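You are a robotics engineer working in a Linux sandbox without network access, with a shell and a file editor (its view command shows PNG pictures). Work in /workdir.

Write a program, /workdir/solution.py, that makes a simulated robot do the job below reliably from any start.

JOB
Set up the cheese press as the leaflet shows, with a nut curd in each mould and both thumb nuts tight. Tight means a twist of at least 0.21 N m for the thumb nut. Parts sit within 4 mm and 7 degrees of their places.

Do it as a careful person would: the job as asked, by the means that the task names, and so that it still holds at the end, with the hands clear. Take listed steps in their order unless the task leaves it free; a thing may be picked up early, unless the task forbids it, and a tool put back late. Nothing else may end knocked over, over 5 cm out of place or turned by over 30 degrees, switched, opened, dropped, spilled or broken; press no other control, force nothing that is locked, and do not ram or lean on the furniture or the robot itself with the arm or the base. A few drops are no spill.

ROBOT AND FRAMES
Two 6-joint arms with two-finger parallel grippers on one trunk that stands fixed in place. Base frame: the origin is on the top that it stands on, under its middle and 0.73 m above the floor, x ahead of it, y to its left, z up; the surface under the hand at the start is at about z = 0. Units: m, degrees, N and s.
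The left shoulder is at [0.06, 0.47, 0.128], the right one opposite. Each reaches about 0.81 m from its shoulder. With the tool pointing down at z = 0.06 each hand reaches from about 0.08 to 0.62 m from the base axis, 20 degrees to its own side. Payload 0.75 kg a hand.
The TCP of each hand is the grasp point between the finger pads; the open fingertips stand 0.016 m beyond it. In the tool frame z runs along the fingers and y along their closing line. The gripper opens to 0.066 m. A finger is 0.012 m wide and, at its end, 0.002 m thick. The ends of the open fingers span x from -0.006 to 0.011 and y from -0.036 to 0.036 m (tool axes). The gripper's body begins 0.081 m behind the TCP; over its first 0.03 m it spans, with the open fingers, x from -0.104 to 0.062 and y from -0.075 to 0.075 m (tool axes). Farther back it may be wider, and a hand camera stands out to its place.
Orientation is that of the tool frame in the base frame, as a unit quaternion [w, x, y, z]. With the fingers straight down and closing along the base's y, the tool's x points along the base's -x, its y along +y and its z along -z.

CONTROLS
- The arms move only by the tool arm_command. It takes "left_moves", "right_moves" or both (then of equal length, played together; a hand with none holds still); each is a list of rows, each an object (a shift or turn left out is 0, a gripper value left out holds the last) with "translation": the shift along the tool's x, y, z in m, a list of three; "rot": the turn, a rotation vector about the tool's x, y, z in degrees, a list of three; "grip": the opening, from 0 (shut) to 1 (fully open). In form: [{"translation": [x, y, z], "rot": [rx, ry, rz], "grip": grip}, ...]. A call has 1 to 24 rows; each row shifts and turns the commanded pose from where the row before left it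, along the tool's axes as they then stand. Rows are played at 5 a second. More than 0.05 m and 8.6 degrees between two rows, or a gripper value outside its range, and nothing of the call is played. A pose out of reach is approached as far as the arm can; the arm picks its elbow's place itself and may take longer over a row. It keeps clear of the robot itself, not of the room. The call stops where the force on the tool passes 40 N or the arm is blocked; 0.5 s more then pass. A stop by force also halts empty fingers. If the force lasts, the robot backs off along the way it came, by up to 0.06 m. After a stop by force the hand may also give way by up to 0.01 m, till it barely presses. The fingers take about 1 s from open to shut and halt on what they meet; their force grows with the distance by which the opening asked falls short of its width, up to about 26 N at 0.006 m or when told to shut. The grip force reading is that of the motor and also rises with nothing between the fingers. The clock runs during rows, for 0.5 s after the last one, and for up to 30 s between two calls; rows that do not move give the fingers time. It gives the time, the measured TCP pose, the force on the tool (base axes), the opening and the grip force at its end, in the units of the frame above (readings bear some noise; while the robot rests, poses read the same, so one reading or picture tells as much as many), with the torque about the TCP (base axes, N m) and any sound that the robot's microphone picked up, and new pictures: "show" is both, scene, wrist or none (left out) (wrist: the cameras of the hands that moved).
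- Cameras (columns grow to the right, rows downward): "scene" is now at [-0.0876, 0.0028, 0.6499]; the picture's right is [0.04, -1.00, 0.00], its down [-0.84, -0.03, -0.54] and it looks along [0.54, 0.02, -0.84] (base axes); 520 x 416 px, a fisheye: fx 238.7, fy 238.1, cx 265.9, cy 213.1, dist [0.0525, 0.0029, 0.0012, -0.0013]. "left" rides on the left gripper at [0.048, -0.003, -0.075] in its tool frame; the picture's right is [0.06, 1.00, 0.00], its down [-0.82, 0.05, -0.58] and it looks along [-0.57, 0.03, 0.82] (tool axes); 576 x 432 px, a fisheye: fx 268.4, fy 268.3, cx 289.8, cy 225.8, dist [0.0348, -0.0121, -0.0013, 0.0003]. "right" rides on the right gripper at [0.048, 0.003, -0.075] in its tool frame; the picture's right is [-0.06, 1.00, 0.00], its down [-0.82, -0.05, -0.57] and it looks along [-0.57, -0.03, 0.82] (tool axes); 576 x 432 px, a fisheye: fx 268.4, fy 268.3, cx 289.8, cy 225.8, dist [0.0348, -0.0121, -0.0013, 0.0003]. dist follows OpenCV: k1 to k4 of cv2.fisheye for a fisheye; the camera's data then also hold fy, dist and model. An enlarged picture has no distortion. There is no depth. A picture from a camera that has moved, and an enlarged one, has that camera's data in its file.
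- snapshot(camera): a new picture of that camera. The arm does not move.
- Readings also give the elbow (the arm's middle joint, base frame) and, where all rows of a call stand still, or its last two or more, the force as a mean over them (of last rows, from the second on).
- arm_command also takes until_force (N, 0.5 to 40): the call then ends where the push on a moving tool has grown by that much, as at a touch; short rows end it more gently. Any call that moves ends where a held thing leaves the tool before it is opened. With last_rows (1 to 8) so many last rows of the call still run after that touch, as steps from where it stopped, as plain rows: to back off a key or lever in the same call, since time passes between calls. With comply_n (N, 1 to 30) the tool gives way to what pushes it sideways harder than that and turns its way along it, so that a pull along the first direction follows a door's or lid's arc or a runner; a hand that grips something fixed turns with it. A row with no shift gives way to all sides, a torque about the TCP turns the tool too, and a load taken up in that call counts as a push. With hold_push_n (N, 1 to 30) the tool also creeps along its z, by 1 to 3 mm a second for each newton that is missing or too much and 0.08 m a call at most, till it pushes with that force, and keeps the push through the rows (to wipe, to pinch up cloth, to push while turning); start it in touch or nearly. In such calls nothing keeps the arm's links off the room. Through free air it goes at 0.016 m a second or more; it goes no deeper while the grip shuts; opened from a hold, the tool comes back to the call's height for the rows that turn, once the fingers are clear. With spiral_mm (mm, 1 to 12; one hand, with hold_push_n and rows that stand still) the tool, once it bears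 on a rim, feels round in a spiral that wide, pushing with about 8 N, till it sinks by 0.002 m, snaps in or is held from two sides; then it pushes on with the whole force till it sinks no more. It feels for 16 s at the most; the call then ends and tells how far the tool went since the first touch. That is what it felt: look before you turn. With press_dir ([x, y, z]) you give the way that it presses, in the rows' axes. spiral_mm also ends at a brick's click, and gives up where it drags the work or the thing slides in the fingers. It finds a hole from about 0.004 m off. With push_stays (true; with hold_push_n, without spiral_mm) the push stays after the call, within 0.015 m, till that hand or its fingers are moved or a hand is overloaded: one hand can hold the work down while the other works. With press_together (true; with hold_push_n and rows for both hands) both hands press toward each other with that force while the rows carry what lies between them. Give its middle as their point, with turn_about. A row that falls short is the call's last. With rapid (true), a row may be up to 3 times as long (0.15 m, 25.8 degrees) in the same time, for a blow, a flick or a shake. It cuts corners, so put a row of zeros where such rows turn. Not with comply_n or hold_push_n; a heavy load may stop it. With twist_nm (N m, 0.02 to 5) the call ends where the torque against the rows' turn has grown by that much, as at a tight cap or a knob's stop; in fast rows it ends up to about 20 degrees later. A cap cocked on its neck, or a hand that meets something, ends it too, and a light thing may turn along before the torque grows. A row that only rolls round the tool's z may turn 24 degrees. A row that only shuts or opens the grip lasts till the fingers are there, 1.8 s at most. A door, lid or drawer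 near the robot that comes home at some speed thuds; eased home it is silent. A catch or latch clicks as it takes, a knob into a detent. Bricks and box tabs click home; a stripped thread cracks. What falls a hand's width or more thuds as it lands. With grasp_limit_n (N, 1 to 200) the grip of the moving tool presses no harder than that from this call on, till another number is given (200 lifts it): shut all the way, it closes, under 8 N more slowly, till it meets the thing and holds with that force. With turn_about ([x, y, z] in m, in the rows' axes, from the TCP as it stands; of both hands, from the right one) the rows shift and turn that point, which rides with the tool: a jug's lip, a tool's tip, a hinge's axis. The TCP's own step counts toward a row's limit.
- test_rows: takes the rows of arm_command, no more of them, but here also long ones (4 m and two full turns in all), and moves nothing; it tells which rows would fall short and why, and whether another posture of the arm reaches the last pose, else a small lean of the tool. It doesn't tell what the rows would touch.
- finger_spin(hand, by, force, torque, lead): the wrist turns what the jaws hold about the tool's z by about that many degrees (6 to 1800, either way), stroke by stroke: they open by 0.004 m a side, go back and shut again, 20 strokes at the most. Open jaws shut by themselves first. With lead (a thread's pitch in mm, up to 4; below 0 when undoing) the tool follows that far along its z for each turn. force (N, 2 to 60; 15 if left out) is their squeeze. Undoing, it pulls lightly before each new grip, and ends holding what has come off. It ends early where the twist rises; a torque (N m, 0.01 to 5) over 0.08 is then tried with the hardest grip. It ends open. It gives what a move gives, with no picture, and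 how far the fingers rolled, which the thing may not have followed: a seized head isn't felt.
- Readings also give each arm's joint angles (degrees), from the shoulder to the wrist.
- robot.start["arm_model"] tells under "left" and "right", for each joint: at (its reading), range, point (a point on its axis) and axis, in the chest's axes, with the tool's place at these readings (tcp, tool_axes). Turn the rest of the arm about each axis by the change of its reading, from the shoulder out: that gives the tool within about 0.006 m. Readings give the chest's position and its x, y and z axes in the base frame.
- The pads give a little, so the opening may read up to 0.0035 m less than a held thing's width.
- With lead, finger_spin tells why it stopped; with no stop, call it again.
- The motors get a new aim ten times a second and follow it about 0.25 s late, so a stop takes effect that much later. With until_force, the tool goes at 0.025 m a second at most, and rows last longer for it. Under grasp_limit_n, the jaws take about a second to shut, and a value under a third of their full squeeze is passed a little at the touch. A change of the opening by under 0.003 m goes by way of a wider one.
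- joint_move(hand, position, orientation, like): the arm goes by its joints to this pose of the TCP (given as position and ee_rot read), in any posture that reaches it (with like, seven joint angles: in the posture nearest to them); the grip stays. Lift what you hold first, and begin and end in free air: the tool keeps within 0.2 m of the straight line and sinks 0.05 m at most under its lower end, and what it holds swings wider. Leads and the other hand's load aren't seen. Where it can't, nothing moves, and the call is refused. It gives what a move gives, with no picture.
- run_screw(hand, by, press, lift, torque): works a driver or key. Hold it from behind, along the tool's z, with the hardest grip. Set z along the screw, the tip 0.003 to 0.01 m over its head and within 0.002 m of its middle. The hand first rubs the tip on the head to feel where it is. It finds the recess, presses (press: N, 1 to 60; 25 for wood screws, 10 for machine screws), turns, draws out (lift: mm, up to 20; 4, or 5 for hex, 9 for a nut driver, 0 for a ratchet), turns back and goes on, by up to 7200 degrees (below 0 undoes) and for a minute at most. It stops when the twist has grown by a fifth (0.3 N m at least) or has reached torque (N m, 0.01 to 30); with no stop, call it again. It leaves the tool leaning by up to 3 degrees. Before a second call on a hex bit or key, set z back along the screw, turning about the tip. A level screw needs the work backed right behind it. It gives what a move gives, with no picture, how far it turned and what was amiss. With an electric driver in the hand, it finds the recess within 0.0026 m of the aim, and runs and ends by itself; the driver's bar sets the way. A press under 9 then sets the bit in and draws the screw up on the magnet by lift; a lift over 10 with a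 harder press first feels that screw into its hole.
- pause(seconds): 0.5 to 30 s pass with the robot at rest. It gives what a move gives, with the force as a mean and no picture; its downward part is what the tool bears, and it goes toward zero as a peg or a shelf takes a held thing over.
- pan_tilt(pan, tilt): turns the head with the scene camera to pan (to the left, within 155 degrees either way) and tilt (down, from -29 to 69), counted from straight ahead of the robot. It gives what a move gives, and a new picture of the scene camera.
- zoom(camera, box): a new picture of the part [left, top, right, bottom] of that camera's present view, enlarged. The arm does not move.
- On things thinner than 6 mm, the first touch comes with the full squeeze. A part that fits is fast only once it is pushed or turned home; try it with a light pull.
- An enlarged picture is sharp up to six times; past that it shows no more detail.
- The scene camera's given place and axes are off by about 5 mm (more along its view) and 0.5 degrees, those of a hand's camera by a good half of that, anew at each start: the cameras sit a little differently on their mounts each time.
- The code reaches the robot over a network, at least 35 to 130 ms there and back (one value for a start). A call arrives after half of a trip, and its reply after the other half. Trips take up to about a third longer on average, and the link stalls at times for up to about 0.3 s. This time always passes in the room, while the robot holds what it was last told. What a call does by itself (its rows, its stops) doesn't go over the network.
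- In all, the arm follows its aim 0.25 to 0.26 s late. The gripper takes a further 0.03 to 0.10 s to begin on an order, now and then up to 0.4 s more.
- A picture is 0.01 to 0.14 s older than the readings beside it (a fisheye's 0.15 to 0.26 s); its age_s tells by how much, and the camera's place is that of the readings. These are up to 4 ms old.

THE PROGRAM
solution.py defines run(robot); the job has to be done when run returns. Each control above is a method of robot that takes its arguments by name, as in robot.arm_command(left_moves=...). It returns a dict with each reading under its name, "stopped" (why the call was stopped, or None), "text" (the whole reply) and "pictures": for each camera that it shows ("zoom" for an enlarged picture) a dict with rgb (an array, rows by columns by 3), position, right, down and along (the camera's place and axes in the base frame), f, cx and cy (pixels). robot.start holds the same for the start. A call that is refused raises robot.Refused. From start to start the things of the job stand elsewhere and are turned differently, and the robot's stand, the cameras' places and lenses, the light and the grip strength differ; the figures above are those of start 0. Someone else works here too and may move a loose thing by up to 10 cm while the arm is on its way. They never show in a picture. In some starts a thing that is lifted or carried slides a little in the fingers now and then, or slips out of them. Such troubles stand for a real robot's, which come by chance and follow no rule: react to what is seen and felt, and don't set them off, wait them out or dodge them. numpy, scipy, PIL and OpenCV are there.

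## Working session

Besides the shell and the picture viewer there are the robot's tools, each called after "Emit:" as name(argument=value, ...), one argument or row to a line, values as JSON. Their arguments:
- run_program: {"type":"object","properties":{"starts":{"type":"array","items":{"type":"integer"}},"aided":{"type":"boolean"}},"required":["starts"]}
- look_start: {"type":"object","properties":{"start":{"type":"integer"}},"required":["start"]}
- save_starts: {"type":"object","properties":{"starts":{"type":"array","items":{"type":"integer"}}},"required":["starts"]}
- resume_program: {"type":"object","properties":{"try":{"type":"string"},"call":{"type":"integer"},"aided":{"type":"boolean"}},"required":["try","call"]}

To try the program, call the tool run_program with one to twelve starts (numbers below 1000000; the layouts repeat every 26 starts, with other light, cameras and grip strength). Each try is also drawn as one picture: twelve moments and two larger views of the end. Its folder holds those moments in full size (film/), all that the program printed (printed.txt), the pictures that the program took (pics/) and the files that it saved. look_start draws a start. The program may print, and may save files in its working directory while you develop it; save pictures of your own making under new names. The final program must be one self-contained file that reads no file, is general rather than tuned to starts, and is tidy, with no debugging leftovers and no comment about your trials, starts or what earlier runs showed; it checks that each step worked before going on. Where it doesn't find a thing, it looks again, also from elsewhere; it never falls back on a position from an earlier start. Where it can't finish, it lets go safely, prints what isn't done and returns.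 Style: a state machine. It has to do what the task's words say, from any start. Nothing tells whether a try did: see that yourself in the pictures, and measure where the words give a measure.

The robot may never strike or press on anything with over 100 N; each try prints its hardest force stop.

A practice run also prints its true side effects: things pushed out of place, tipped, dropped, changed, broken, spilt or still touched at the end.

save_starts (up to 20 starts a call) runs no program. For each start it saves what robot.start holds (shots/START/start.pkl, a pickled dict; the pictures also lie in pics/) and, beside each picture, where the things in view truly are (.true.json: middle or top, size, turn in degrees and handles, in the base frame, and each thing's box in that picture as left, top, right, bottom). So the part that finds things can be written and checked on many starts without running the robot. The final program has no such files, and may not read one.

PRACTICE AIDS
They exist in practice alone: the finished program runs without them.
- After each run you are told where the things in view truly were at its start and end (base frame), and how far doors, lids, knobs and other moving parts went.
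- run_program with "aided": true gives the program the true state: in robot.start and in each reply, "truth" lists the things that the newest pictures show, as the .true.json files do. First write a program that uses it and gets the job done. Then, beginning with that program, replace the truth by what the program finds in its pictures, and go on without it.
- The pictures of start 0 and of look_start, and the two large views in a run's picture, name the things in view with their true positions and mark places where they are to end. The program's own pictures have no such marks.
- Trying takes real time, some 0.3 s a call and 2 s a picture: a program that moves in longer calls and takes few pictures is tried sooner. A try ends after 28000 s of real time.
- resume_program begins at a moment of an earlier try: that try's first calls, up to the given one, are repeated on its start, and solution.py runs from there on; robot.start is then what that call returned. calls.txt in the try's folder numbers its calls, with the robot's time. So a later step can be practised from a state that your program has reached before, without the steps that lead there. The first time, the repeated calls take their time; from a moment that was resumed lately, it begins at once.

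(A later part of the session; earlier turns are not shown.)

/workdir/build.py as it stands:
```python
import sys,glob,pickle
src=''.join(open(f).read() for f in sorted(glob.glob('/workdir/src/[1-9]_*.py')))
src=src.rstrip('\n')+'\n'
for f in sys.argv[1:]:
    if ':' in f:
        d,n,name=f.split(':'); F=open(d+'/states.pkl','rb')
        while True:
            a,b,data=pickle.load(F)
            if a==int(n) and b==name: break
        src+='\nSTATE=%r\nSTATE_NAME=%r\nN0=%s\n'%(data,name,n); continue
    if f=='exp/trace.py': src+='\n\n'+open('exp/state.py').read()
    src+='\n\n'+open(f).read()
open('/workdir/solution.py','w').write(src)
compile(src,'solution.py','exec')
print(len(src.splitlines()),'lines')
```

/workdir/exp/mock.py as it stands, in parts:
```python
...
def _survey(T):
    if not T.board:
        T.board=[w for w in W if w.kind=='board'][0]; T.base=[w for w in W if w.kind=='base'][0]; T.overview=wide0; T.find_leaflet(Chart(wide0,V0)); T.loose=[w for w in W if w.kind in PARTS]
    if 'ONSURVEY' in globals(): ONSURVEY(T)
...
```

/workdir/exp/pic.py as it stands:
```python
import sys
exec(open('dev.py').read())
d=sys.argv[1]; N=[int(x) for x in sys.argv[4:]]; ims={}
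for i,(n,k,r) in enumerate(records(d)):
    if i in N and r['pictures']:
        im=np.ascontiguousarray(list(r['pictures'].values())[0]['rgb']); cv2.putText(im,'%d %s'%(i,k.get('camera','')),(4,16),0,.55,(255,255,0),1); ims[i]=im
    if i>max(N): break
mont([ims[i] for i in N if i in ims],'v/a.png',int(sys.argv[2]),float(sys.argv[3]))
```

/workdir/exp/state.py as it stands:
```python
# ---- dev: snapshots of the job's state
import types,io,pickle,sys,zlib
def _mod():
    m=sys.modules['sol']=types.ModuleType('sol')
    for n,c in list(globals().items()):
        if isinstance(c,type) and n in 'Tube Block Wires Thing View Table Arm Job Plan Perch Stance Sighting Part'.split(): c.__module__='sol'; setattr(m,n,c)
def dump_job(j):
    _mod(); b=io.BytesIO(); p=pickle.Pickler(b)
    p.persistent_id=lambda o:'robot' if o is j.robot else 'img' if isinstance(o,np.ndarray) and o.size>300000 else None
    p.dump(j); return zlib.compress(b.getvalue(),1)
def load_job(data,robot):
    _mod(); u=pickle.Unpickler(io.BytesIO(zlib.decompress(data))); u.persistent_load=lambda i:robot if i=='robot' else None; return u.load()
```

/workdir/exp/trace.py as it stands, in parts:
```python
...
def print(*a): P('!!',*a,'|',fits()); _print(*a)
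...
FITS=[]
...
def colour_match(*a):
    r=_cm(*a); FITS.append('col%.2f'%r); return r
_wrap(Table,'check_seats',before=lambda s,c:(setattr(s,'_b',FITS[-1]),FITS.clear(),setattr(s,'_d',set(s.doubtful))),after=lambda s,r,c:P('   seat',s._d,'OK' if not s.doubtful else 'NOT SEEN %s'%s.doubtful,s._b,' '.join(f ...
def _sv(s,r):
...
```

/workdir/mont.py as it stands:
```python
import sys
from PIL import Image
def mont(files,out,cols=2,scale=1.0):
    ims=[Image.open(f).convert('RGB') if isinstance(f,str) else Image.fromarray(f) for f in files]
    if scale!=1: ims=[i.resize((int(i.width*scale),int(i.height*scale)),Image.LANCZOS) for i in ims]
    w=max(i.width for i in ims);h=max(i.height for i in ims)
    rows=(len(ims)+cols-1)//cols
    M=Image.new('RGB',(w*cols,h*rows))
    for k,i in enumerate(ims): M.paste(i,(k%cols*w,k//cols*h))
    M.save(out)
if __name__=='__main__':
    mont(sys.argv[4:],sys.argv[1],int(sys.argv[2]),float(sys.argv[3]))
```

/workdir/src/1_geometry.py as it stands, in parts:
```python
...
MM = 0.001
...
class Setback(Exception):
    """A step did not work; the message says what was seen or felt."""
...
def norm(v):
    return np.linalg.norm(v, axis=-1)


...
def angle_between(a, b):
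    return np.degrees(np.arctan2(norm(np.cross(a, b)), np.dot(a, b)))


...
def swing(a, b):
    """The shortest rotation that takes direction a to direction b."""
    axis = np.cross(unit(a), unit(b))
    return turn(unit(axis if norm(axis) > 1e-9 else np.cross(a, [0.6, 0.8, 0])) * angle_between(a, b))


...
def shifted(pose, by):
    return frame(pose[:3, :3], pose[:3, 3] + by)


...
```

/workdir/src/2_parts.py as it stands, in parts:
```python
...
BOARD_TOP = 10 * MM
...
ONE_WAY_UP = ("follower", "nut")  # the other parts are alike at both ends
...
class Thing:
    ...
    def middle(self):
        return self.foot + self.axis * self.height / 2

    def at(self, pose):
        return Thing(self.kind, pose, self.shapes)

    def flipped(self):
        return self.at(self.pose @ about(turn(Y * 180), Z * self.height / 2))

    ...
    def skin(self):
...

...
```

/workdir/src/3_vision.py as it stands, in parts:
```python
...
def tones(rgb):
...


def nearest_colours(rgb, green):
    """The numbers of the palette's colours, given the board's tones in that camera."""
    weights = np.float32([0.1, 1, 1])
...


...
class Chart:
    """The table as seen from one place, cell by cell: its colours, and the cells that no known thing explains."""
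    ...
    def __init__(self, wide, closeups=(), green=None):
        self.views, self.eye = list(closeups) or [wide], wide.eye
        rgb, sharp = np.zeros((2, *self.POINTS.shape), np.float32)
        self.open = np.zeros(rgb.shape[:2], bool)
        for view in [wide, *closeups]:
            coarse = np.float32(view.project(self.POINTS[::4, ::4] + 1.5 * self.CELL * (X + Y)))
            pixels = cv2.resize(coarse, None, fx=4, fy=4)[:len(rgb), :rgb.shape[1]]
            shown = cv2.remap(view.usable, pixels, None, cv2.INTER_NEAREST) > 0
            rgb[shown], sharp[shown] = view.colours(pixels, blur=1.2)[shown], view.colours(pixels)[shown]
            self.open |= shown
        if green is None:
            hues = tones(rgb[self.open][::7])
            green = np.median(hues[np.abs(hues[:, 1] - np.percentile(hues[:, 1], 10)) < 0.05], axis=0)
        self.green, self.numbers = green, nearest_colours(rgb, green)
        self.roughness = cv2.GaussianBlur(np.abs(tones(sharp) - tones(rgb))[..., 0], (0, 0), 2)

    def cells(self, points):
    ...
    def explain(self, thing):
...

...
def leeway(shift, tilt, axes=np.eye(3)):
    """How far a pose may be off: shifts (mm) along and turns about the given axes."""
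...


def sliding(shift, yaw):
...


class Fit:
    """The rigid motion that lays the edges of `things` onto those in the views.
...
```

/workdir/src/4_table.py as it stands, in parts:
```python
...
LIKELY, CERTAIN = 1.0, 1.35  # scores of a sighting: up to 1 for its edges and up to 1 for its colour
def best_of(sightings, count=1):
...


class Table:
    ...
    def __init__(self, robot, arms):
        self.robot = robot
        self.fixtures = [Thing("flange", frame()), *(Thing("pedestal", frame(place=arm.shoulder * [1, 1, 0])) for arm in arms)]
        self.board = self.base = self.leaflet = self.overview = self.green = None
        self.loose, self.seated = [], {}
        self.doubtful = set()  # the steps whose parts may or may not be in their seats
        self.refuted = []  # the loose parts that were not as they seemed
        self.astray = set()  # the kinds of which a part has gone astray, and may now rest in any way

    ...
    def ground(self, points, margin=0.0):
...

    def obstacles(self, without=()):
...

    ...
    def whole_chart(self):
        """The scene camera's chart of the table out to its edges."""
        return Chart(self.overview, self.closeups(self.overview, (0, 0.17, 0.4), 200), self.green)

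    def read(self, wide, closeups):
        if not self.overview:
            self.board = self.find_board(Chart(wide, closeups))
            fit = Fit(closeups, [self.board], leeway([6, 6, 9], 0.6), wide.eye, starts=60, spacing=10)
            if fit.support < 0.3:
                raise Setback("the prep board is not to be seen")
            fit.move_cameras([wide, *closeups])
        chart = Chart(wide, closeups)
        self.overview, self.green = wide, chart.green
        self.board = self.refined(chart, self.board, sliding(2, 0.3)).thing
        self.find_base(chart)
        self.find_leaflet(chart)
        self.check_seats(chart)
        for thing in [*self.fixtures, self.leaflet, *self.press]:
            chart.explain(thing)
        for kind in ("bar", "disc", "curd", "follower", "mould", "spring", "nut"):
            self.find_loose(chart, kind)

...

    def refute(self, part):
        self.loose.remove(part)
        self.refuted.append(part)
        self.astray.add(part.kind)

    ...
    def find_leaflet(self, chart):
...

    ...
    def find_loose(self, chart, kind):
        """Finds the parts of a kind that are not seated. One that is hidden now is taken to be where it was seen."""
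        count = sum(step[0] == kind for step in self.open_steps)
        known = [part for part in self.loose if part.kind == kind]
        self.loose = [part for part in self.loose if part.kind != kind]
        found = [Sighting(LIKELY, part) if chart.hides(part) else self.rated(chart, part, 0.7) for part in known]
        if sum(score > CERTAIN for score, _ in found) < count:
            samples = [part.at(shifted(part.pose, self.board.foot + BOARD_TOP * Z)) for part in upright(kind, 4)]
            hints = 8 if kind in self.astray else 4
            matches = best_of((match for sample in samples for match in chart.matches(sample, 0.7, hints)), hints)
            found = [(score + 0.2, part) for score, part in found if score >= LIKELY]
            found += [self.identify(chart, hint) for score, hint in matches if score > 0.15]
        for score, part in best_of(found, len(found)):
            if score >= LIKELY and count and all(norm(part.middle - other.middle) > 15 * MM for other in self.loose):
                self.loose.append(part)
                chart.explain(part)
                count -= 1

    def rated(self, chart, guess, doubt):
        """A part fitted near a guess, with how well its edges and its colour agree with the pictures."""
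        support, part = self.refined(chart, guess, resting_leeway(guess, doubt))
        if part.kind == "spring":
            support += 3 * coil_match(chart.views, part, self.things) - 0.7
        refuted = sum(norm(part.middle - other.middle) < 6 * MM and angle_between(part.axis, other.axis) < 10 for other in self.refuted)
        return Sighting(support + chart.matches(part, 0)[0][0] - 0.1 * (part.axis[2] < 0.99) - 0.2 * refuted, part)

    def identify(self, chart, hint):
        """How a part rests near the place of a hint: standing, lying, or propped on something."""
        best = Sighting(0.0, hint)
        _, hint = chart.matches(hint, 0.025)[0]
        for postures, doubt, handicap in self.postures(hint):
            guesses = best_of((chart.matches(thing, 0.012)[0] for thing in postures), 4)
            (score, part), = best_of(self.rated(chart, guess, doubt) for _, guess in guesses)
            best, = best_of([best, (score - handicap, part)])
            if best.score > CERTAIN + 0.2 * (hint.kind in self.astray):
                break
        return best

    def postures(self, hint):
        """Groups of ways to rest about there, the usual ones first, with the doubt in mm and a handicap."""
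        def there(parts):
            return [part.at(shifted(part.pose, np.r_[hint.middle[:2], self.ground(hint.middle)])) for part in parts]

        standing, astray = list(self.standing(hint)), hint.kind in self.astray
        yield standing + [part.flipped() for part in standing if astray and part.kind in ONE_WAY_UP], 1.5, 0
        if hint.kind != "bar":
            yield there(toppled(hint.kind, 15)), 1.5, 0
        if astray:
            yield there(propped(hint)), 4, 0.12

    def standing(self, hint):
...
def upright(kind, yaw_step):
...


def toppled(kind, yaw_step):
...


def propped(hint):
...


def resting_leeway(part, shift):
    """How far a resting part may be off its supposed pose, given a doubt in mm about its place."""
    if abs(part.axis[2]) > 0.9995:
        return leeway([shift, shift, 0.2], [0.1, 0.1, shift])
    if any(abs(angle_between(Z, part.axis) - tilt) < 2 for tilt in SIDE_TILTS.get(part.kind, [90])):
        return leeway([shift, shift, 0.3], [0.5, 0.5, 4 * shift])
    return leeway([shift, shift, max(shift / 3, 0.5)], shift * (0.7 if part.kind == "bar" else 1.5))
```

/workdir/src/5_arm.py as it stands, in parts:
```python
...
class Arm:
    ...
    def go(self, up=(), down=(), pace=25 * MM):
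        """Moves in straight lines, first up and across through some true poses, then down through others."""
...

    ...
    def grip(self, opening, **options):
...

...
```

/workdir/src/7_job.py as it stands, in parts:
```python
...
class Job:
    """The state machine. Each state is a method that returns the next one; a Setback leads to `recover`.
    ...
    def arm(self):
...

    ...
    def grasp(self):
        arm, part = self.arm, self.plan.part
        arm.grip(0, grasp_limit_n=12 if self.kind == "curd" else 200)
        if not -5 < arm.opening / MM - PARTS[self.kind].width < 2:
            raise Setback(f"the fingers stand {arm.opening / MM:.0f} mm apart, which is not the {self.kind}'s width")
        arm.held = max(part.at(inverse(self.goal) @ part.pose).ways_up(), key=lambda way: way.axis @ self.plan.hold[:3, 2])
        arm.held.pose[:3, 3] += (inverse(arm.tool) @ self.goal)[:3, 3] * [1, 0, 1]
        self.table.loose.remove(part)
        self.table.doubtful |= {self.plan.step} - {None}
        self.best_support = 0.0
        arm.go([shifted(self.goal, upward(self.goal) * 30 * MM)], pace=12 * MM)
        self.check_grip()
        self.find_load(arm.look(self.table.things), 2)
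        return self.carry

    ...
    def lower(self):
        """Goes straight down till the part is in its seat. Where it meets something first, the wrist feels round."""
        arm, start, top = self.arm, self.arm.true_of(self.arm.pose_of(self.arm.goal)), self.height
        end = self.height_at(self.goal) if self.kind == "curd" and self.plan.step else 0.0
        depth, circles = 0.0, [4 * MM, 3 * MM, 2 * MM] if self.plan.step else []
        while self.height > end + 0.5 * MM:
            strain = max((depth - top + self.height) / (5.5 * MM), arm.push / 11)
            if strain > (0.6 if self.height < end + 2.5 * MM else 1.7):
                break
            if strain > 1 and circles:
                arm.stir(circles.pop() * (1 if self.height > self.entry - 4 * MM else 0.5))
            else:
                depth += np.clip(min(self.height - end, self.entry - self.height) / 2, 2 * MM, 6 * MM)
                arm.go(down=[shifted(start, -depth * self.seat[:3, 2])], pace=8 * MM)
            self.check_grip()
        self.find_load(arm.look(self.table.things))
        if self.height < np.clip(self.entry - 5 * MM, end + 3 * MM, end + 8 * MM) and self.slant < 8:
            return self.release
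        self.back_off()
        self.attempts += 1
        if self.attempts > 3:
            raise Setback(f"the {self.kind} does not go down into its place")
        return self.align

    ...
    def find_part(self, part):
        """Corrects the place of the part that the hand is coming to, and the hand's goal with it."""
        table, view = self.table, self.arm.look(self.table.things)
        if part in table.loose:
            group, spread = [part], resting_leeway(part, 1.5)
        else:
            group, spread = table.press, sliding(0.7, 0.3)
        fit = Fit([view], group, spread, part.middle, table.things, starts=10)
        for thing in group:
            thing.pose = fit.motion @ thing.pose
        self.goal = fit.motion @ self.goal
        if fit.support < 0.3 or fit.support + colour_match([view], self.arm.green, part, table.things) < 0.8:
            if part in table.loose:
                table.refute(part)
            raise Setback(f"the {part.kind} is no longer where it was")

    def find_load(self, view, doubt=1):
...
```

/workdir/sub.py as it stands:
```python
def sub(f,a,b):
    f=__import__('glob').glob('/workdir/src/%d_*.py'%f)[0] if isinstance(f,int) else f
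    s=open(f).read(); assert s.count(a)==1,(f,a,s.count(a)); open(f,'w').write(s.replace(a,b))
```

View /workdir/v/a.png

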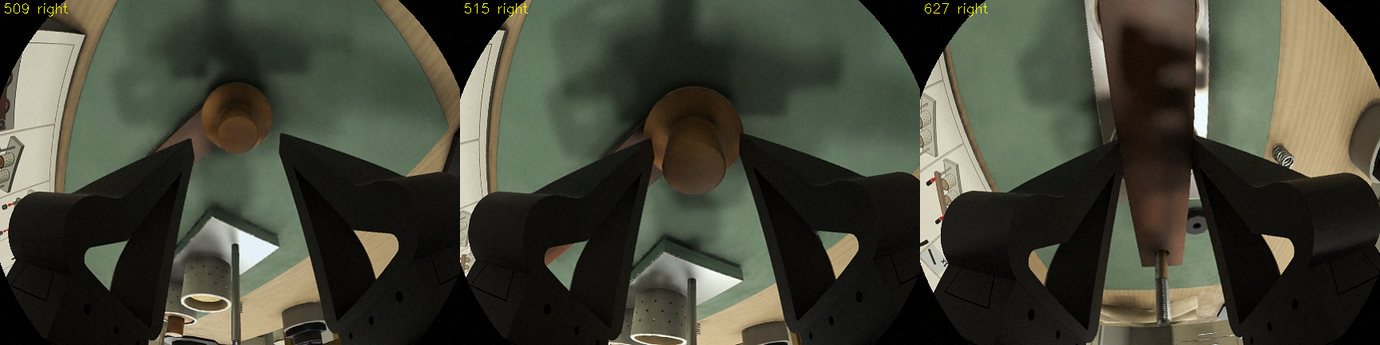

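```bash
cd /workdir && python3 - <<'E'
from sub import sub
sub(3,'''        self.green, self.numbers = green, nearest_colours(rgb, green)
        self.roughness = cv2.GaussianBlur(np.abs(tones(sharp) - tones(rgb))[..., 0], (0, 0), 2)
''','''        self.green, self.numbers, self.tones = green, nearest_colours(rgb, green), tones(rgb)
        self.roughness = cv2.GaussianBlur(np.abs(tones(sharp) - self.tones)[..., 0], (0, 0), 2)
        self.shown = self.open.copy()

    def reopened(self, earlier):
        """This chart, in which nothing explains what has changed since an earlier one from the same place."""
        chart = copy.copy(self)
        if earlier and norm(earlier.eye - self.eye) < 2 * MM:
            changed = self.shown & earlier.shown & (norm((self.tones - earlier.tones) * [1, 2, 2]) > 0.2)
            chart.open = self.open | ndimage.binary_closing(ndimage.binary_opening(changed), iterations=3)
        return chart
''')
sub(4,'''        self.board = self.base = self.leaflet = self.overview = self.green = None
''','''        self.board = self.base = self.leaflet = self.overview = None
        self.chart = self.chart_at_grasp = None
''')
sub(4,'''200), self.green)''','''200), self.chart.green)''')
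sub(4,'''        chart = Chart(wide, closeups)
        self.overview, self.green = wide, chart.green
''','''        self.overview = wide
        self.chart = chart = Chart(wide, closeups)
''')
sub(4,'''    def refute(self, part):
''','''    def take(self, part, step):
        self.loose.remove(part)
        self.doubtful |= {step} - {None}
        self.chart_at_grasp = self.chart

    def refute(self, part):
''')
sub(7,'''        self.table.loose.remove(part)
        self.table.doubtful |= {self.plan.step} - {None}
''','''        self.table.take(part, self.plan.step)
''')
sub(4,'''            samples = [part.at(shifted(part.pose, self.board.foot + BOARD_TOP * Z)) for part in upright(kind, 4)]
            hints = 8 if kind in self.astray else 4
            matches = best_of((match for sample in samples for match in chart.matches(sample, 0.7, hints)), hints)
            found = [(score + 0.2, part) for score, part in found if score >= LIKELY]
            found += [self.identify(chart, hint) for score, hint in matches if score > 0.15]
''','''            found = [(score + 0.2, part) for score, part in found if score >= LIKELY] + self.scan(chart, kind)
''')
sub(4,'''    def rated(self, chart, guess, doubt):
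''','''    def scan(self, chart, kind):
        """Sightings of a kind of part anywhere in a chart."""
        count = 4
        if kind in self.astray:
            count, chart = 8, chart.reopened(self.chart_at_grasp)
            for part in [part for part in self.press if part.kind == kind]:
                chart.explain(part)
        samples = [part.at(shifted(part.pose, self.board.foot + BOARD_TOP * Z)) for part in upright(kind, 4)]
        hints = best_of((match for sample in samples for match in chart.matches(sample, 0.7, count)), count)
        return [self.identify(chart, hint) for score, hint in hints if score > 0.15]

    def rated(self, chart, guess, doubt):
''')
sub(4,'''        for postures, doubt, handicap in self.postures(hint):
            guesses = best_of((chart.matches(thing, 0.012)[0] for thing in postures), 4)
            (score, part), = best_of(self.rated(chart, guess, doubt) for _, guess in guesses)
''','''        for guesses, doubt, handicap in self.postures(chart, hint):
            (score, part), = best_of(self.rated(chart, guess, doubt) for guess in guesses)
''')
sub(4,'''    def postures(self, hint):
        """Groups of ways to rest about there, the usual ones first, with the doubt in mm and a handicap."""
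        def there(parts):
            return [part.at(shifted(part.pose, np.r_[hint.middle[:2], self.ground(hint.middle)])) for part in parts]

        standing, astray = list(self.standing(hint)), hint.kind in self.astray
        yield standing + [part.flipped() for part in standing if astray and part.kind in ONE_WAY_UP], 1.5, 0
        if hint.kind != "bar":
            yield there(toppled(hint.kind, 15)), 1.5, 0
        if astray:
            yield there(propped(hint)), 4, 0.12
''','''    def postures(self, chart, hint):
        """Groups of ways to rest about there, the usual ones first, each with a doubt in mm and a handicap."""
        def likeliest(parts, shift=0):
            return [part for _, part in best_of((chart.matches(p.at(shifted(p.pose, shift)), 0.012)[0] for p in parts), 4)]

        place, astray = np.r_[hint.middle[:2], self.ground(hint.middle)], hint.kind in self.astray
        standing = likeliest(self.standing(hint))
        yield standing + [part.flipped() for part in standing if astray and part.kind in ONE_WAY_UP], 1.5, 0
        if hint.kind != "bar":
            yield likeliest(toppled(hint.kind, 15), place), 1.5, 0
        if astray:
            guesses, props = standing[:1] + likeliest(propped(hint), place), cKDTree(self.obstacles())
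            sight = (chart.eye - hint.middle) / (chart.eye - hint.middle)[2]
            raised = [part.at(shifted(part.pose, sight * rise * MM)) for part in guesses for rise in range(12, 130, 12)]
            yield guesses + [part for part in raised if props.query(part.skin())[0].min() < 6 * MM], 4, 0.12
''')
sub(4,'''def resting_leeway(part, shift):
    """How far a resting part may be off its supposed pose, given a doubt in mm about its place."""
''','''def resting_leeway(part, shift, eye):
    """How far a resting part may be off its supposed pose, given a doubt in mm about its place.

    With a great doubt it may rest on anything, and so be nearer to the eye that saw it or farther off.
    """
    if shift > 3:
        return leeway([2, 2, shift], 3 if part.kind == "bar" else 7, swing(Z, eye - part.middle))
''')
sub(4,'''    return leeway([shift, shift, max(shift / 3, 0.5)], shift * (0.7 if part.kind == "bar" else 1.5))''','''    return leeway([shift, shift, 0.5], shift * (0.7 if part.kind == "bar" else 1.5))''')
sub(4,'''resting_leeway(guess, doubt))''','''resting_leeway(guess, doubt, chart.eye))''')
sub(7,'''        if part in table.loose:
            group, spread = [part], resting_leeway(part, 1.5)
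        else:
            group, spread = table.press, sliding(0.7, 0.3)
        fit = Fit([view], group, spread, part.middle, table.things, starts=10)
        for thing in group:
            thing.pose = fit.motion @ thing.pose
        self.goal = fit.motion @ self.goal
        if fit.support < 0.3 or fit.support + colour_match([view], self.arm.green, part, table.things) < 0.8:
            if part in table.loose:
                table.refute(part)
            raise Setback(f"the {part.kind} is no longer where it was")
''','''        loose, middle = part in table.loose, part.middle
        group, spread = ([part], resting_leeway(part, 1.5, table.chart.eye)) if loose else (table.press, sliding(0.7, 0.3))
        fit = Fit([view], group, spread, middle, table.things, starts=10)
        if loose and part.kind in table.astray:
            wide = Fit([view], group, resting_leeway(part, 8, table.chart.eye), middle, table.things, starts=200)
            fit = wide if wide.support > fit.support + 0.1 else fit
        for thing in group:
            thing.pose = fit.motion @ thing.pose
        self.goal = fit.motion @ self.goal
        if fit.count > 20 and fit.support < max(0.8 - colour_match([view], self.arm.green, part, table.things), 0.3):
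            if loose:
                table.refute(part)
            raise Setback(f"the {part.kind} is no longer where it was")
        if norm(part.middle - middle) > 8 * MM or angle_between(Z, fit.motion[:3, 2]) > 8:
            raise Setback(f"the {part.kind} does not rest as it seemed to")
''')
sub(7,''' and self.slant < 8:''',''' and self.slant < (2.5 if self.kind == "bar" else 8):''')
s=open('exp/trace.py').read().replace("setattr(s,'_b',FITS[-1])","setattr(s,'_b',''.join(FITS[-1:]))")
open('exp/trace.py','w').write(s)
s=open('exp/state.py').read().replace("Tube Block","Chart Tube Block")
open('exp/state.py','w').write(s)
s=open('exp/mock.py').read().replace("T.find_leaflet(Chart(wide0,V0))","T.chart=Chart(wide0,V0); T.find_leaflet(T.chart)")
open('exp/mock.py','w').write(s)
E
cat > exp/drop2.py <<'E'
# dev: lets go of parts over the press, to practise the recovery
_align=Job.align
class DR: rng=None; done=set()
def align(s):
    if DR.rng is None: DR.rng=np.random.default_rng(int(s.robot.start['pictures']['scene']['rgb'].sum()))
    key=(s.kind,len(s.table.open_steps))
    if key not in DR.done and s.plan.step:
        DR.done.add(key)
        if DR.rng.random()<globals().get('PDROP',{}).get(s.kind,.45):
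            s.arm.go(down=[shifted(s.arm.tool,np.r_[DR.rng.normal(size=2)*.005,-DR.rng.random()*.012])])
            s.arm.grip(s.arm.opening+.008); s.arm.grip(0); raise Setback('DROP '+s.kind)
    return _align(s)
Job.align=align
def perch(s): print('ALL PLACED')
Job.perch=perch
E
python3 -c "S=33;exec(open('exp/mock.py').read())" | tail -3; python3 build.py exp/trace.py exp/drop2.py
```

```text
The press is set up and both thumb nuts are tight.
1973 lines
```

Emit:
run_program(
  starts=[79,83,86,89,90],
)

```text
start 79: the program ran to its end; ended at 887 s after 735 calls; force stops 0; side effects: none; picture: runs/031_start79/film.png
truly, at the start (base frame, m): press base middle [0.347, -0.128, 0.083], turned 90.0 degrees; drain disc middle [0.385, 0.216, 0.015], turned 28.0 degrees; drain disc middle [0.45, -0.435, 0.015], turned 107.0 degrees; cheese mould middle [0.178, 0.028, 0.032], turned 0.0 degrees; cheese mould middle [0.164, -0.258, 0.03], turned -70.0 degrees; nut curd middle [0.179, 0.202, 0.021], turned 90.0 degrees; nut curd middle [0.243, -0.096, 0.024], turned -71.0 degrees; wooden follower middle [0.482, 0.007, 0.028], turned 0.0 degrees; wooden follower middle [0.289, -0.478, 0.026], turned 109.0 degrees; press spring middle [0.324, 0.198, 0.022], turned -58.0 degrees; press spring middle [0.48, -0.292, 0.022], turned -156.0 degrees; cross bar middle [0.425, -0.11, 0.016], turned -90.0 degrees; thumb nut middle [0.273, 0.248, 0.018], turned 138.0 degrees; thumb nut middle [0.546, -0.385, 0.008], turned 5.0 degrees; green prep board middle [0.35, -0.11, 0.005], turned -90.0 degrees; cream cloth middle [0.357, 0.4, 0.009], its own corners [[0.234, 0.305, 0.001], [0.241, 0.456, 0.001], [0.479, 0.501, 0.001], [0.478, 0.34, 0.001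]], 43% lying open
truly, at the end (base frame, m): press base middle [0.347, -0.128, 0.083], turned 90.0 degrees; drain disc middle [0.347, -0.086, 0.031], turned -45.0 degrees; cheese mould middle [0.346, -0.17, 0.051], turned -61.0 degrees; cheese mould middle [0.347, -0.094, 0.056], turned -9.0 degrees; nut curd middle [0.347, -0.093, 0.05], turned 116.0 degrees; nut curd middle [0.345, -0.171, 0.05], turned -39.0 degrees; wooden follower middle [0.482, 0.007, 0.028], turned 0.0 degrees; wooden follower middle [0.289, -0.478, 0.026], turned 109.0 degrees; press spring middle [0.324, 0.198, 0.022], turned -58.0 degrees; press spring middle [0.48, -0.292, 0.022], turned -156.0 degrees; cross bar middle [0.425, -0.11, 0.016], turned -90.0 degrees; thumb nut middle [0.273, 0.248, 0.018], turned 138.0 degrees; thumb nut middle [0.546, -0.385, 0.008], turned 5.0 degrees; cream cloth middle [0.357, 0.4, 0.009], its own corners [[0.234, 0.305, 0.001], [0.241, 0.456, 0.001], [0.479, 0.501, 0.001], [0.478, 0.34, 0.001]], 43% lying open; red cloth middle [0.34, -0.614, 0.005], its own corners [[0.475, -0.544, 0.001], [0.468, -0.689, 0.001], [0.217, -0.715, 0.001], [0.21, -0.578, 0.001]], 56% lying open; green prep board middle [0.35, -0.11, 0.005], turned -90.0 degrees
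Setback in align: DROP disc
Setback in recover: the right arm stopped in row 4 (right hand): the held thing left the tool; the commanded pose is now the measured one
Setback in align: DROP mould
Setback in align: DROP mould
Setback in align: DROP curd
Setback in align: DROP curd
Setback in search: no disc is to be seen
Setback in search: no disc is to be seen
Setback in search: no disc is to be seen
Setback in search: no disc is to be seen
Not done: 1 x disc to be put on the press; 1 x mould to be put on the press; 1 x curd to be put on the press; 2 x follower to be put on the press; 1 x bar to be put on the press; 2 x spring to be put on the press; 2 x nut to be put on the press; 2 x nut to be tightened

start 83: the program ran to its end; ended at 1339 s after 845 calls; force stops 0; side effects: press nut on the floor; picture: runs/031_start83/film.png
truly, at the start (base frame, m): press base middle [0.305, -0.01, 0.083], turned -90.0 degrees; drain disc middle [0.192, 0.267, 0.015], turned 69.0 degrees; drain disc middle [0.194, -0.296, 0.015], turned 54.0 degrees; cheese mould middle [0.171, 0.165, 0.031], turned -23.0 degrees; cheese mould middle [0.192, -0.069, 0.035], turned -1.0 degrees; nut curd middle [0.43, 0.163, 0.024], turned -95.0 degrees; nut curd middle [0.435, -0.368, 0.024], turned 165.0 degrees; wooden follower middle [0.352, 0.294, 0.028], turned -120.0 degrees; wooden follower middle [0.281, -0.24, 0.028], turned -75.0 degrees; press spring middle [0.258, 0.363, 0.012], turned 88.0 degrees; press spring middle [0.269, -0.296, 0.022], turned 2.0 degrees; cross bar middle [0.425, -0.01, 0.016], turned -90.0 degrees; thumb nut middle [0.506, 0.329, 0.018], turned 129.0 degrees; thumb nut middle [0.491, -0.049, 0.018], turned 52.0 degrees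; green prep board middle [0.35, -0.01, 0.005], turned -90.0 degrees; leaflet middle [0.623, -0.01, 0.133], turned -90.0 degrees
truly, at the end (base frame, m): press base middle [0.305, -0.01, 0.083], turned -90.0 degrees; cheese mould middle [0.305, 0.031, 0.051], turned 41.0 degrees; cheese mould middle [0.305, -0.052, 0.051], turned 119.0 degrees; wooden follower middle [0.305, 0.031, 0.082], turned -111.0 degrees; wooden follower middle [0.306, -0.052, 0.082], turned -85.0 degrees; press spring middle [0.304, 0.089, 0.124], turned 97.0 degrees; press spring middle [0.305, -0.11, 0.124], turned -7.0 degrees; cross bar middle [0.304, -0.01, 0.106], turned 90.0 degrees; thumb nut middle [0.305, 0.09, 0.152], turned 158.0 degrees; thumb nut middle [-0.137, -0.615, -0.722], turned -162.0 degrees; cream cloth middle [0.357, 0.5, 0.009], its own corners [[0.234, 0.405, 0.001], [0.241, 0.556, 0.001], [0.479, 0.6, 0.001], [0.478, 0.44, 0.001]], 43% lying open; red cloth middle [0.339, -0.514, 0.005], its own corners [[0.474, -0.444, 0.001], [0.467, -0.589, 0.001], [0.217, -0.615, 0.001], [0.209, -0.478, 0.001]], 56% lying open; green prep board middle [0.35, -0.01, 0.005], turned -90.0 degrees
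Setback in align: DROP disc
Setback in align: DROP mould
Setback in align: DROP mould
Setback in align: DROP bar
Setback in align: DROP nut
Setback in prepare: there is no way to take a nut to the press
Setback in reach: the nut is no longer where it was
Setback in prepare: there is no way to take a nut to the press
Setback in prepare: there is no way to take a nut to the press
Not done: 1 x nut to be put on the press; 2 x nut to be tightened

start 86: the program ran to its end; ended at 1077 s after 720 calls; force stops 0; side effects: none; picture: runs/031_start86/film.png
truly, at the start (base frame, m): press base middle [0.303, 0.033, 0.083], turned -90.0 degrees; drain disc middle [0.375, 0.315, 0.015], turned 100.0 degrees; drain disc middle [0.322, -0.252, 0.015], turned 57.0 degrees; cheese mould middle [0.161, 0.32, 0.03], turned 107.0 degrees; cheese mould middle [0.537, -0.282, 0.03], turned -89.0 degrees; nut curd middle [0.458, 0.405, 0.02], turned 172.0 degrees; nut curd middle [0.444, -0.262, 0.024], turned 152.0 degrees; wooden follower middle [0.465, 0.249, 0.028], turned -100.0 degrees; wooden follower middle [0.194, -0.254, 0.028], turned -124.0 degrees; press spring middle [0.379, 0.16, 0.022], turned 54.0 degrees; press spring middle [0.19, 0.024, 0.022], turned 171.0 degrees; cross bar middle [0.477, 0.015, 0.016], turned -100.0 degrees; thumb nut middle [0.354, 0.226, 0.018], turned -169.0 degrees; thumb nut middle [0.192, -0.142, 0.018], turned 55.0 degrees; green prep board middle [0.348, 0.032, 0.005], turned -90.0 degrees; leaflet middle [0.627, 0.03, 0.133], turned -91.0 degrees
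truly, at the end (base frame, m): press base middle [0.303, 0.033, 0.083], turned -90.0 degrees; cheese mould middle [0.304, 0.075, 0.051], turned 121.0 degrees; cheese mould middle [0.302, -0.01, 0.051], turned -72.0 degrees; wooden follower middle [0.304, 0.075, 0.082], turned -79.0 degrees; wooden follower middle [0.303, -0.009, 0.082], turned -100.0 degrees; press spring middle [0.304, 0.132, 0.124], turned 22.0 degrees; press spring middle [0.302, -0.068, 0.124], turned -76.0 degrees; cross bar middle [0.304, 0.033, 0.106], turned 89.0 degrees; thumb nut middle [0.304, 0.133, 0.151], turned -156.0 degrees; thumb nut middle [0.302, -0.067, 0.151], turned 54.0 degrees; red cloth middle [0.339, -0.464, 0.005], its own corners [[0.474, -0.394, 0.001], [0.467, -0.539, 0.001], [0.217, -0.565, 0.001], [0.209, -0.428, 0.001]], 56% lying open; cream cloth middle [0.357, 0.55, 0.009], its own corners [[0.234, 0.455, 0.001], [0.241, 0.606, 0.001], [0.479, 0.65, 0.001], [0.478, 0.49, 0.001]], 43% lying open; green prep board middle [0.348, 0.032, 0.005], turned -90.0 degrees
Setback in reach: the disc is no longer where it was
Setback in align: DROP disc
Setback in align: DROP mould
Setback in align: DROP curd
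Setback in align: DROP follower
Setback in align: DROP bar
Setback in align: DROP spring
ALL PLACED

start 89: the program ran to its end; ended at 709 s after 422 calls; force stops 0; side effects: none; picture: runs/031_start89/film.png
truly, at the start (base frame, m): press base middle [0.305, 0.04, 0.083], turned -90.0 degrees; drain disc middle [0.29, 0.281, 0.015], turned -50.0 degrees; drain disc middle [0.146, -0.271, 0.005], turned -171.0 degrees; cheese mould middle [0.445, 0.303, 0.035], turned 66.0 degrees; cheese mould middle [0.516, -0.32, 0.03], turned 175.0 degrees; nut curd middle [0.177, 0.237, 0.02], turned 94.0 degrees; nut curd middle [0.179, -0.155, 0.021], turned 88.0 degrees; wooden follower middle [0.169, 0.158, 0.023], turned -24.0 degrees; wooden follower middle [0.18, 0.013, 0.025], turned -172.0 degrees; press spring middle [0.319, 0.222, 0.022], turned -163.0 degrees; press spring middle [0.242, -0.292, 0.022], turned -153.0 degrees; cross bar middle [0.441, 0.055, 0.016], turned -73.0 degrees; thumb nut middle [0.201, 0.357, 0.018], turned -23.0 degrees; thumb nut middle [0.306, -0.306, 0.018], turned 172.0 degrees; green prep board middle [0.35, 0.04, 0.005], turned -90.0 degrees; cream cloth middle [0.357, 0.55, 0.009], its own corners [[0.234, 0.455, 0.001], [0.241, 0.606, 0.001], [0.479, 0.65, 0.001], [0.478, 0.49, 0.001]], 43% lying open
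truly, at the end (base frame, m): press base middle [0.305, 0.04, 0.083], turned -90.0 degrees; cheese mould middle [0.307, -0.003, 0.051], turned 82.0 degrees; cheese mould middle [0.306, 0.082, 0.051], turned 124.0 degrees; nut curd middle [0.305, 0.081, 0.05], turned 43.0 degrees; nut curd middle [0.307, -0.003, 0.073], turned 146.0 degrees; wooden follower middle [0.169, 0.158, 0.023], turned -24.0 degrees; wooden follower middle [0.18, 0.013, 0.025], turned -172.0 degrees; press spring middle [0.319, 0.222, 0.022], turned -163.0 degrees; press spring middle [0.242, -0.292, 0.022], turned -153.0 degrees; cross bar middle [0.441, 0.055, 0.016], turned -73.0 degrees; thumb nut middle [0.201, 0.357, 0.018], turned -23.0 degrees; thumb nut middle [0.306, -0.306, 0.018], turned 172.0 degrees; red cloth middle [0.339, -0.464, 0.005], its own corners [[0.474, -0.394, 0.001], [0.467, -0.539, 0.001], [0.217, -0.565, 0.001], [0.209, -0.428, 0.001]], 56% lying open; cream cloth middle [0.357, 0.55, 0.009], its own corners [[0.234, 0.455, 0.001], [0.241, 0.606, 0.001], [0.479, 0.65, 0.001], [0.478, 0.49, 0.001]], 43% lying open; green prep board middle [0.35, 0.04, 0.005], turned -90.0 degrees
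Setback in align: DROP disc
Setback in align: DROP mould
Setback in align: DROP curd
Setback in reach: the curd does not rest as it seemed to
Setback in reach: the curd does not rest as it seemed to
Setback in grasp: the fingers stand 34 mm apart, which is not the curd's width
Setback in reach: the curd does not rest as it seemed to
Not done: 1 x curd to be put on the press; 2 x follower to be put on the press; 1 x bar to be put on the press; 2 x spring to be put on the press; 2 x nut to be put on the press; 2 x nut to be tightened

start 90: the program ran to its end; ended at 1393 s after 829 calls; force stops 0; side effects: none; picture: runs/031_start90/film.png
truly, at the start (base frame, m): press base middle [0.305, -0.11, 0.083], turned -90.0 degrees; drain disc middle [0.141, -0.016, 0.005], turned -54.0 degrees; drain disc middle [0.416, -0.442, 0.015], turned -10.0 degrees; cheese mould middle [0.537, 0.207, 0.03], turned -17.0 degrees; cheese mould middle [0.375, -0.314, 0.035], turned -5.0 degrees; nut curd middle [0.273, 0.227, 0.024], turned -33.0 degrees; nut curd middle [0.217, -0.006, 0.024], turned -101.0 degrees; wooden follower middle [0.425, 0.054, 0.028], turned 79.0 degrees; wooden follower middle [0.326, -0.396, 0.028], turned 117.0 degrees; press spring middle [0.301, 0.113, 0.022], turned 27.0 degrees; press spring middle [0.177, -0.309, 0.012], turned 36.0 degrees; cross bar middle [0.425, -0.11, 0.016], turned -90.0 degrees; thumb nut middle [0.378, 0.185, 0.018], turned -173.0 degrees; thumb nut middle [0.217, -0.163, 0.018], turned -74.0 degrees; green prep board middle [0.35, -0.11, 0.005], turned -90.0 degrees; cream cloth middle [0.357, 0.4, 0.009], its own corners [[0.234, 0.305, 0.001], [0.241, 0.456, 0.001], [0.479, 0.5, 0.001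], [0.478, 0.34, 0.001]], 43% lying open
truly, at the end (base frame, m): press base middle [0.305, -0.11, 0.083], turned -90.0 degrees; cheese mould middle [0.306, -0.152, 0.051], turned 31.0 degrees; cheese mould middle [0.305, -0.069, 0.051], turned -14.0 degrees; wooden follower middle [0.305, -0.07, 0.082], turned -60.0 degrees; wooden follower middle [0.306, -0.151, 0.082], turned 138.0 degrees; press spring middle [0.305, -0.011, 0.124], turned -63.0 degrees; press spring middle [0.305, -0.21, 0.124], turned 139.0 degrees; cross bar middle [0.305, -0.11, 0.106], turned 90.0 degrees; thumb nut middle [0.305, -0.01, 0.151], turned -162.0 degrees; thumb nut middle [0.304, -0.168, 0.12], turned 26.0 degrees; cream cloth middle [0.357, 0.4, 0.009], its own corners [[0.234, 0.305, 0.001], [0.241, 0.456, 0.001], [0.479, 0.5, 0.001], [0.478, 0.34, 0.001]], 43% lying open; red cloth middle [0.339, -0.614, 0.005], its own corners [[0.474, -0.544, 0.001], [0.467, -0.689, 0.001], [0.217, -0.715, 0.001], [0.209, -0.578, 0.001]], 56% lying open; green prep board middle [0.35, -0.11, 0.005], turned -90.0 degrees; leaflet middle [0.632, -0.114, 0.133], turned -91.0 degrees
Setback in align: DROP mould
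Setback in align: DROP curd
Setback in align: DROP bar
Setback in align: DROP spring
Setback in align: DROP nut
Setback in reach: the nut is no longer where it was
Setback in reach: the nut is no longer where it was
Setback in reach: the nut is no longer where it was
Setback in reach: the nut is no longer where it was
Setback in reach: the nut is no longer where it was
Not done: 1 x nut to be put on the press; 2 x nut to be tightened
```

```bash
cd /workdir && grep -E '!!|seat|map|==' runs/031_start79/log.txt | sed -n '/DROP mould/,$p' | cut -c1-210 | head -20; echo;  grep -E '!!|seat|map|==|part' runs/031_start89/log.txt | sed -n '/DROP curd/,$p' | grep -v seat | cut -c1-190 | head -32; echo;  grep -E '!!|map|==|part' runs/031_start90/log.txt | sed -n '/DROP nut/,$p' | cut -c1-190 | head -24
```

```text
!! Setback in align: DROP mould | 
   seat {('mould', 1)} NOT SEEN {('disc', 1)} base:0.81/579[0.,-0.,0.] disc:91/87 c98 disc:25/86 c28 mould:78/174 c96 [('d-1', -41.8, 0.2, 16.0), ('m1', 42.8, -0.1, 16.0)]
   map 10 of 11 []
   seat {('disc', 1)} OK  disc:91/87 c98 disc:92/18 c88 mould:86/160 c99 [('d-1', -41.8, 0.2, 16.0), ('d1', 42.2, 0.2, 16.0), ('m1', 42.8, -0.1, 16.0)]
   map 10 of 10 []
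== mould ('mould', -1) right cost 0.7 at [176.1  20.1   5.7] tilt 18 pitch 0 x 3 spot None
!! Setback in align: DROP mould | 
   seat {('mould', -1)} NOT SEEN {('mould', -1), ('disc', -1)} base:0.81/554[-0.,0.,0.] disc:25/86 c26 disc:93/18 c88 mould:24/175 c89 mould:84/160 c99 [('d1', 42.2, 0.2, 16.0), ('m1', 42.8, -0.1, 16.0)]
   map 10 of 11 [('mould', 334, -182, 53, 11)]
   seat {('mould', -1), ('disc', -1)} NOT SEEN {('mould', -1)}  disc:89/17 c88 disc:93/18 c88 mould:22/125 c81 mould:84/160 c99 [('d-1', -41.7, 0.3, 16.0), ('d1', 42.2, 0.2, 16.0), ('m1', 42.8, -0.1, 16.0)]
   map 10 of 10 []
== mould ('mould', -1) right cost 15.9 at [ 337.4 -179.2   28.9] tilt 11 pitch 0 x 3 spot None
   seat {('mould', -1)} OK base:0.84/528[0.,0.,0.] disc:92/16 c93 disc:93/18 c88 mould:82/160 c99 mould:84/160 c99 [('d1', 42.2, 0.2, 16.0), ('m-1', -41.6, 0.2, 16.0), ('m1', 42.8, -0.1, 16.0)]
   map 9 of 9 []
== curd ('curd', -1) right cost -0.1 at [ 232.4 -103.7   10.1] tilt 0 pitch 0 x 3 spot None
!! Setback in align: DROP curd | 
   seat {('curd', -1)} OK base:0.84/529[-0.,-0.,0.] disc:06/16 c07 disc:92/18 c88 mould:83/160 c77 mould:84/160 c99 curd:72/25 c97 [('m-1', -42.0, 0.4, 16.0), ('m1', 42.8, -0.1, 16.0), ('c-1', -42.8, 1.8, 26.0)
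   map 8 of 8 []
== curd None left cost 5.0 at [172.  194.1   8.4] tilt 21 pitch 0 x 3 spot [210.    2.8  10. ]
   seat set() OK base:0.84/528[-0.,-0.,0.] disc:00/0 c50 disc:92/18 c88 mould:83/160 c89 mould:84/160 c99 curd:70/25 c93 [('m-1', -42.0, 0.4, 16.0), ('m1', 42.8, -0.1, 16.0), ('c-1', -42.8, 1.8, 26.0)]

!! Setback in align: DROP curd | 
   map 8 of 8 [('curd', 291, -7, 85, 25)]
== curd ('curd', -1) left cost 16.8 at [296.5  -9.6  72.6] tilt 25 pitch 15 x 8 spot None
!! Setback in reach: the curd does not rest as it seemed to | all:0.79/452[0.4,0.3,0.4] curd:0.29/64[1.3,1.9,0.1] curd:0.62/33[3.8,-0.4,-7.2] col0.84
   map 8 of 8 [('curd', 295, -7, 78, 26)]
== curd ('curd', -1) left cost 1.4 at [300.2 -10.4  65.5] tilt 26 pitch 0 x 3 spot None
!! Setback in reach: the curd does not rest as it seemed to | all:0.77/527[1.6,-0.4,-0.5] curd:0.38/60[1.2,-0.2,0.1] curd:0.88/54[3.9,0.7,3.,] col0.95
   map 8 of 8 [('curd', 299, -6, 81, 9)]
== curd ('curd', -1) left cost 3.4 at [300.8  -7.7  67.3] tilt 9 pitch 0 x 3 spot None
   part 382 off [-14.9   3.7 -44.5] all:0.78/498[-0.1,0.5,-1.3] curd:0.45/65[-4.,,0.7,0.1] curd:0.78/53[-3.3,3.4,-0.5] col0.89
   part 384 off [-2.3 -1.3 -6.1] all:0.75/522[0.1,0.1,1.1] curd:0.63/65[-1.1,1.,-0.8] curd:0.88/32[-1.5,0.7,-2.3] col0.91
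   part 386 off [ 0.  -2.3  4.8] all:0.76/498[-0.1,-0.2,0.1] curd:0.75/50[-0.7,0.1,-0.4] curd:0.84/44[-1.3,0.2,-0.5] col0.84
!! Setback in grasp: the fingers stand 34 mm apart, which is not the curd's width | 
   map 8 of 8 [('curd', 293, -2, 78, 10)]
== curd ('curd', -1) right cost 8.5 at [295.1  -3.8  64.1] tilt 10 pitch 15 x -2 spot None
!! Setback in reach: the curd does not rest as it seemed to | all:0.72/531[0.4,-0.1,0.,] curd:0.30/55[2.8,0.2,0.2] curd:0.90/29[6.6,-3.6,-1.1] col0.82
   map 8 of 8 [('curd', 300, -6, 77, 1)]
!! Not done: 1 x curd to be put on the press; 2 x follower to be put on the press; 1 x bar to be put on the press; 2 x spring to be put on the press; 2 x nut to be put on the press; 2 x nut 

!! Setback in align: DROP nut | 
   map 2 of 2 [('nut', 319, -175, 100, 3)]
== nut ('nut', 1) left cost 2.9 at [380.  183.8  10.1] tilt 0 pitch 15 x 5 spot None
   part 701 off [-15.3   0.3 -50.4] all:0.77/139[-0.8,-0.8,-0.2] nut:0.72/70[-0.1,-0.4,-0.,] nut:0.73/62[0.,-0.7,-0.5] col0.98
   part 703 off [ -7.1  -0.7 -22.8] all:0.81/141[0.5,0.4,0.2] nut:0.70/86[0.1,0.,0.1] nut:0.74/91[-0.1,0.6,0.8] col0.98
   part 705 off [-2.1 -0.4 -6.5] all:0.85/142[-0.3,0.2,0.4] nut:0.76/94[-0.1,-0.,,0.1] nut:0.78/94[-0.2,0.2,0.4] col0.98
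   part 707 off [-0.5  0.2 -0.7] all:0.86/144[-0.2,0.1,-0.1] nut:0.79/90[-0.1,0.1,0.1] nut:0.80/95[-0.1,0.2,0.3] col0.98
   map 1 of 1 [('nut', 377, -198, 26, 89)]
== nut ('nut', -1) right cost 20.3 at [ 369.4 -195.7   25.6] tilt 90 pitch 45 x 10 spot None
!! Setback in reach: the nut is no longer where it was | all:0.69/472[-0.1,-0.1,-0.3] nut:0.04/51[-1.,-0.3,0.,] nut:0.29/43[-6.2,1.8,7.6] col0.02
   map 1 of 1 []
== nut ('nut', -1) right cost 20.7 at [ 369.4 -195.7   25.6] tilt 90 pitch 45 x -3 spot None
!! Setback in reach: the nut is no longer where it was | all:0.70/385[0.2,-0.2,0.1] nut:0.13/78[0.5,-0.7,-0.,] nut:0.20/53[0.3,1.2,-1.3] col0.03
   map 1 of 1 [('nut', 383, -197, 26, 89)]
== nut None right cost 100.7 at [ 390.6 -196.7   25.5] tilt 90 pitch 90 x 12 spot [ 427.  -441.6   25.6]
!! Setback in reach: the nut is no longer where it was | all:0.64/336[0.3,0.4,0.6] nut:0.08/50[-0.4,1.5,-0.,] nut:0.34/52[-6.,,2.5,10.4] col0.02
   map 1 of 1 []
== nut None right cost 110.8 at [ 390.5 -196.8   25.6] tilt 90 pitch 90 x 12 spot [ 427.  -441.6   25.6]
!! Setback in reach: the nut is no longer where it was | all:0.67/339[0.3,0.4,0.2] nut:0.17/46[-2.2,1.1,0.,] nut:0.35/46[-3.2,1.1,5.6] col0.02
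   map 1 of 1 [('nut', 337, -182, 76, 5)]
== nut ('nut', -1) right cost 51.8 at [ 336.9 -182.3   68.4] tilt 5 pitch 58 x 11 spot None
!! Setback in reach: the nut is no longer where it was | all:0.69/530[-0.5,-0.5,-0.5] nut:0.21/82[-0.,-0.8,0.2] nut:0.40/54[-4.7,3.6,6.8] col0.13
   map 1 of 1 []
!! Not done: 1 x nut to be put on the press; 2 x nut to be tightened | 
```

```bash
cd /workdir && grep -v -E '^      (lower|align)' runs/031_start79/log.txt | sed -n "/== curd ('curd', 1)/,\$p" | grep -v '^   part' | cut -c1-250 | head -14; grep -n -m3 -A1 'DROP curd\|DROP nut' runs/031_start89/log.txt runs/031_start90/log.txt | cut -c1-100; grep -A12 'DROP nut' runs/031_start90/log.txt | grep survey
```

```text
== curd ('curd', 1) right cost 0.1 at [209.7   3.6  10. ] tilt 0 pitch 0 x 3 spot None
[379 552s] reach
[389 571s] grasp
   held 392 w 43.2 [ 2.3 -0.1 32.5] [ 0.7 -0.3] all:0.82/155[0.,-0.2,0.5] curd:0.83/70[-0.,-0.2,-0.3]
[392 575s] carry
!! Setback in align: DROP curd | 
[396 586s] recover
[400 591s] survey
   seat {('curd', 1)} NOT SEEN {('mould', 1), ('curd', 1)} base:0.84/528[-0.,0.,0.] disc:00/0 c50 disc:10/17 c06 mould:82/160 c89 mould:18/160 c71 curd:72/25 c97 curd:15/82 c33 [('d1', 42.2, 0.2, 16.0), ('m-1', -41.9, 0.4, 16.0), ('c-1', -42.8, 1.8, 
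   map 7 of 9 []
[411 599s] search
   seat {('mould', 1), ('curd', 1)} NOT SEEN {('disc', 1), ('mould', 1), ('curd', 1)}  disc:00/0 c50 disc:22/86 c02 mould:82/160 c89 mould:19/175 c69 curd:72/25 c97 curd:15/82 c32 [('d-1', -42.1, 0.3, 16.0), ('m-1', -41.9, 0.4, 16.0), ('c-1', -42.8, 
   map 7 of 10 []
   seat {('mould', 1), ('disc', 1), ('curd', 1)} NOT SEEN {('disc', 1), ('mould', 1), ('curd', 1)} all:0.82/72[-0.1,0.5,0.5] disc:00/0 c50 disc:00/0 c50 mould:00/0 c50 mould:00/0 c50 curd:00/0 c50 curd:00/0 c50 [('d-1', -42.1, 0.3, 16.0), ('m-1', -41
runs/031_start89/log.txt:211:!! Setback in align: DROP curd | 
runs/031_start89/log.txt-212-[324 504s] recover
--
runs/031_start90/log.txt:186:!! Setback in align: DROP curd | 
runs/031_start90/log.txt-187-[282 483s] recover
--
runs/031_start90/log.txt:442:!! Setback in align: DROP nut | 
runs/031_start90/log.txt-443-[683 1049s] recover
[687 1054s] survey
```

```bash
cd /workdir && python3 exp/pic.py runs/031_start89 3 0.8 382 384 386 && cp v/a.png v/b.png && python3 exp/pic.py runs/031_start90 3 0.886 695 694 691 && python3 mont.py v/a.png 1 1 v/b.png v/a.png
```

```text
(no output)
```

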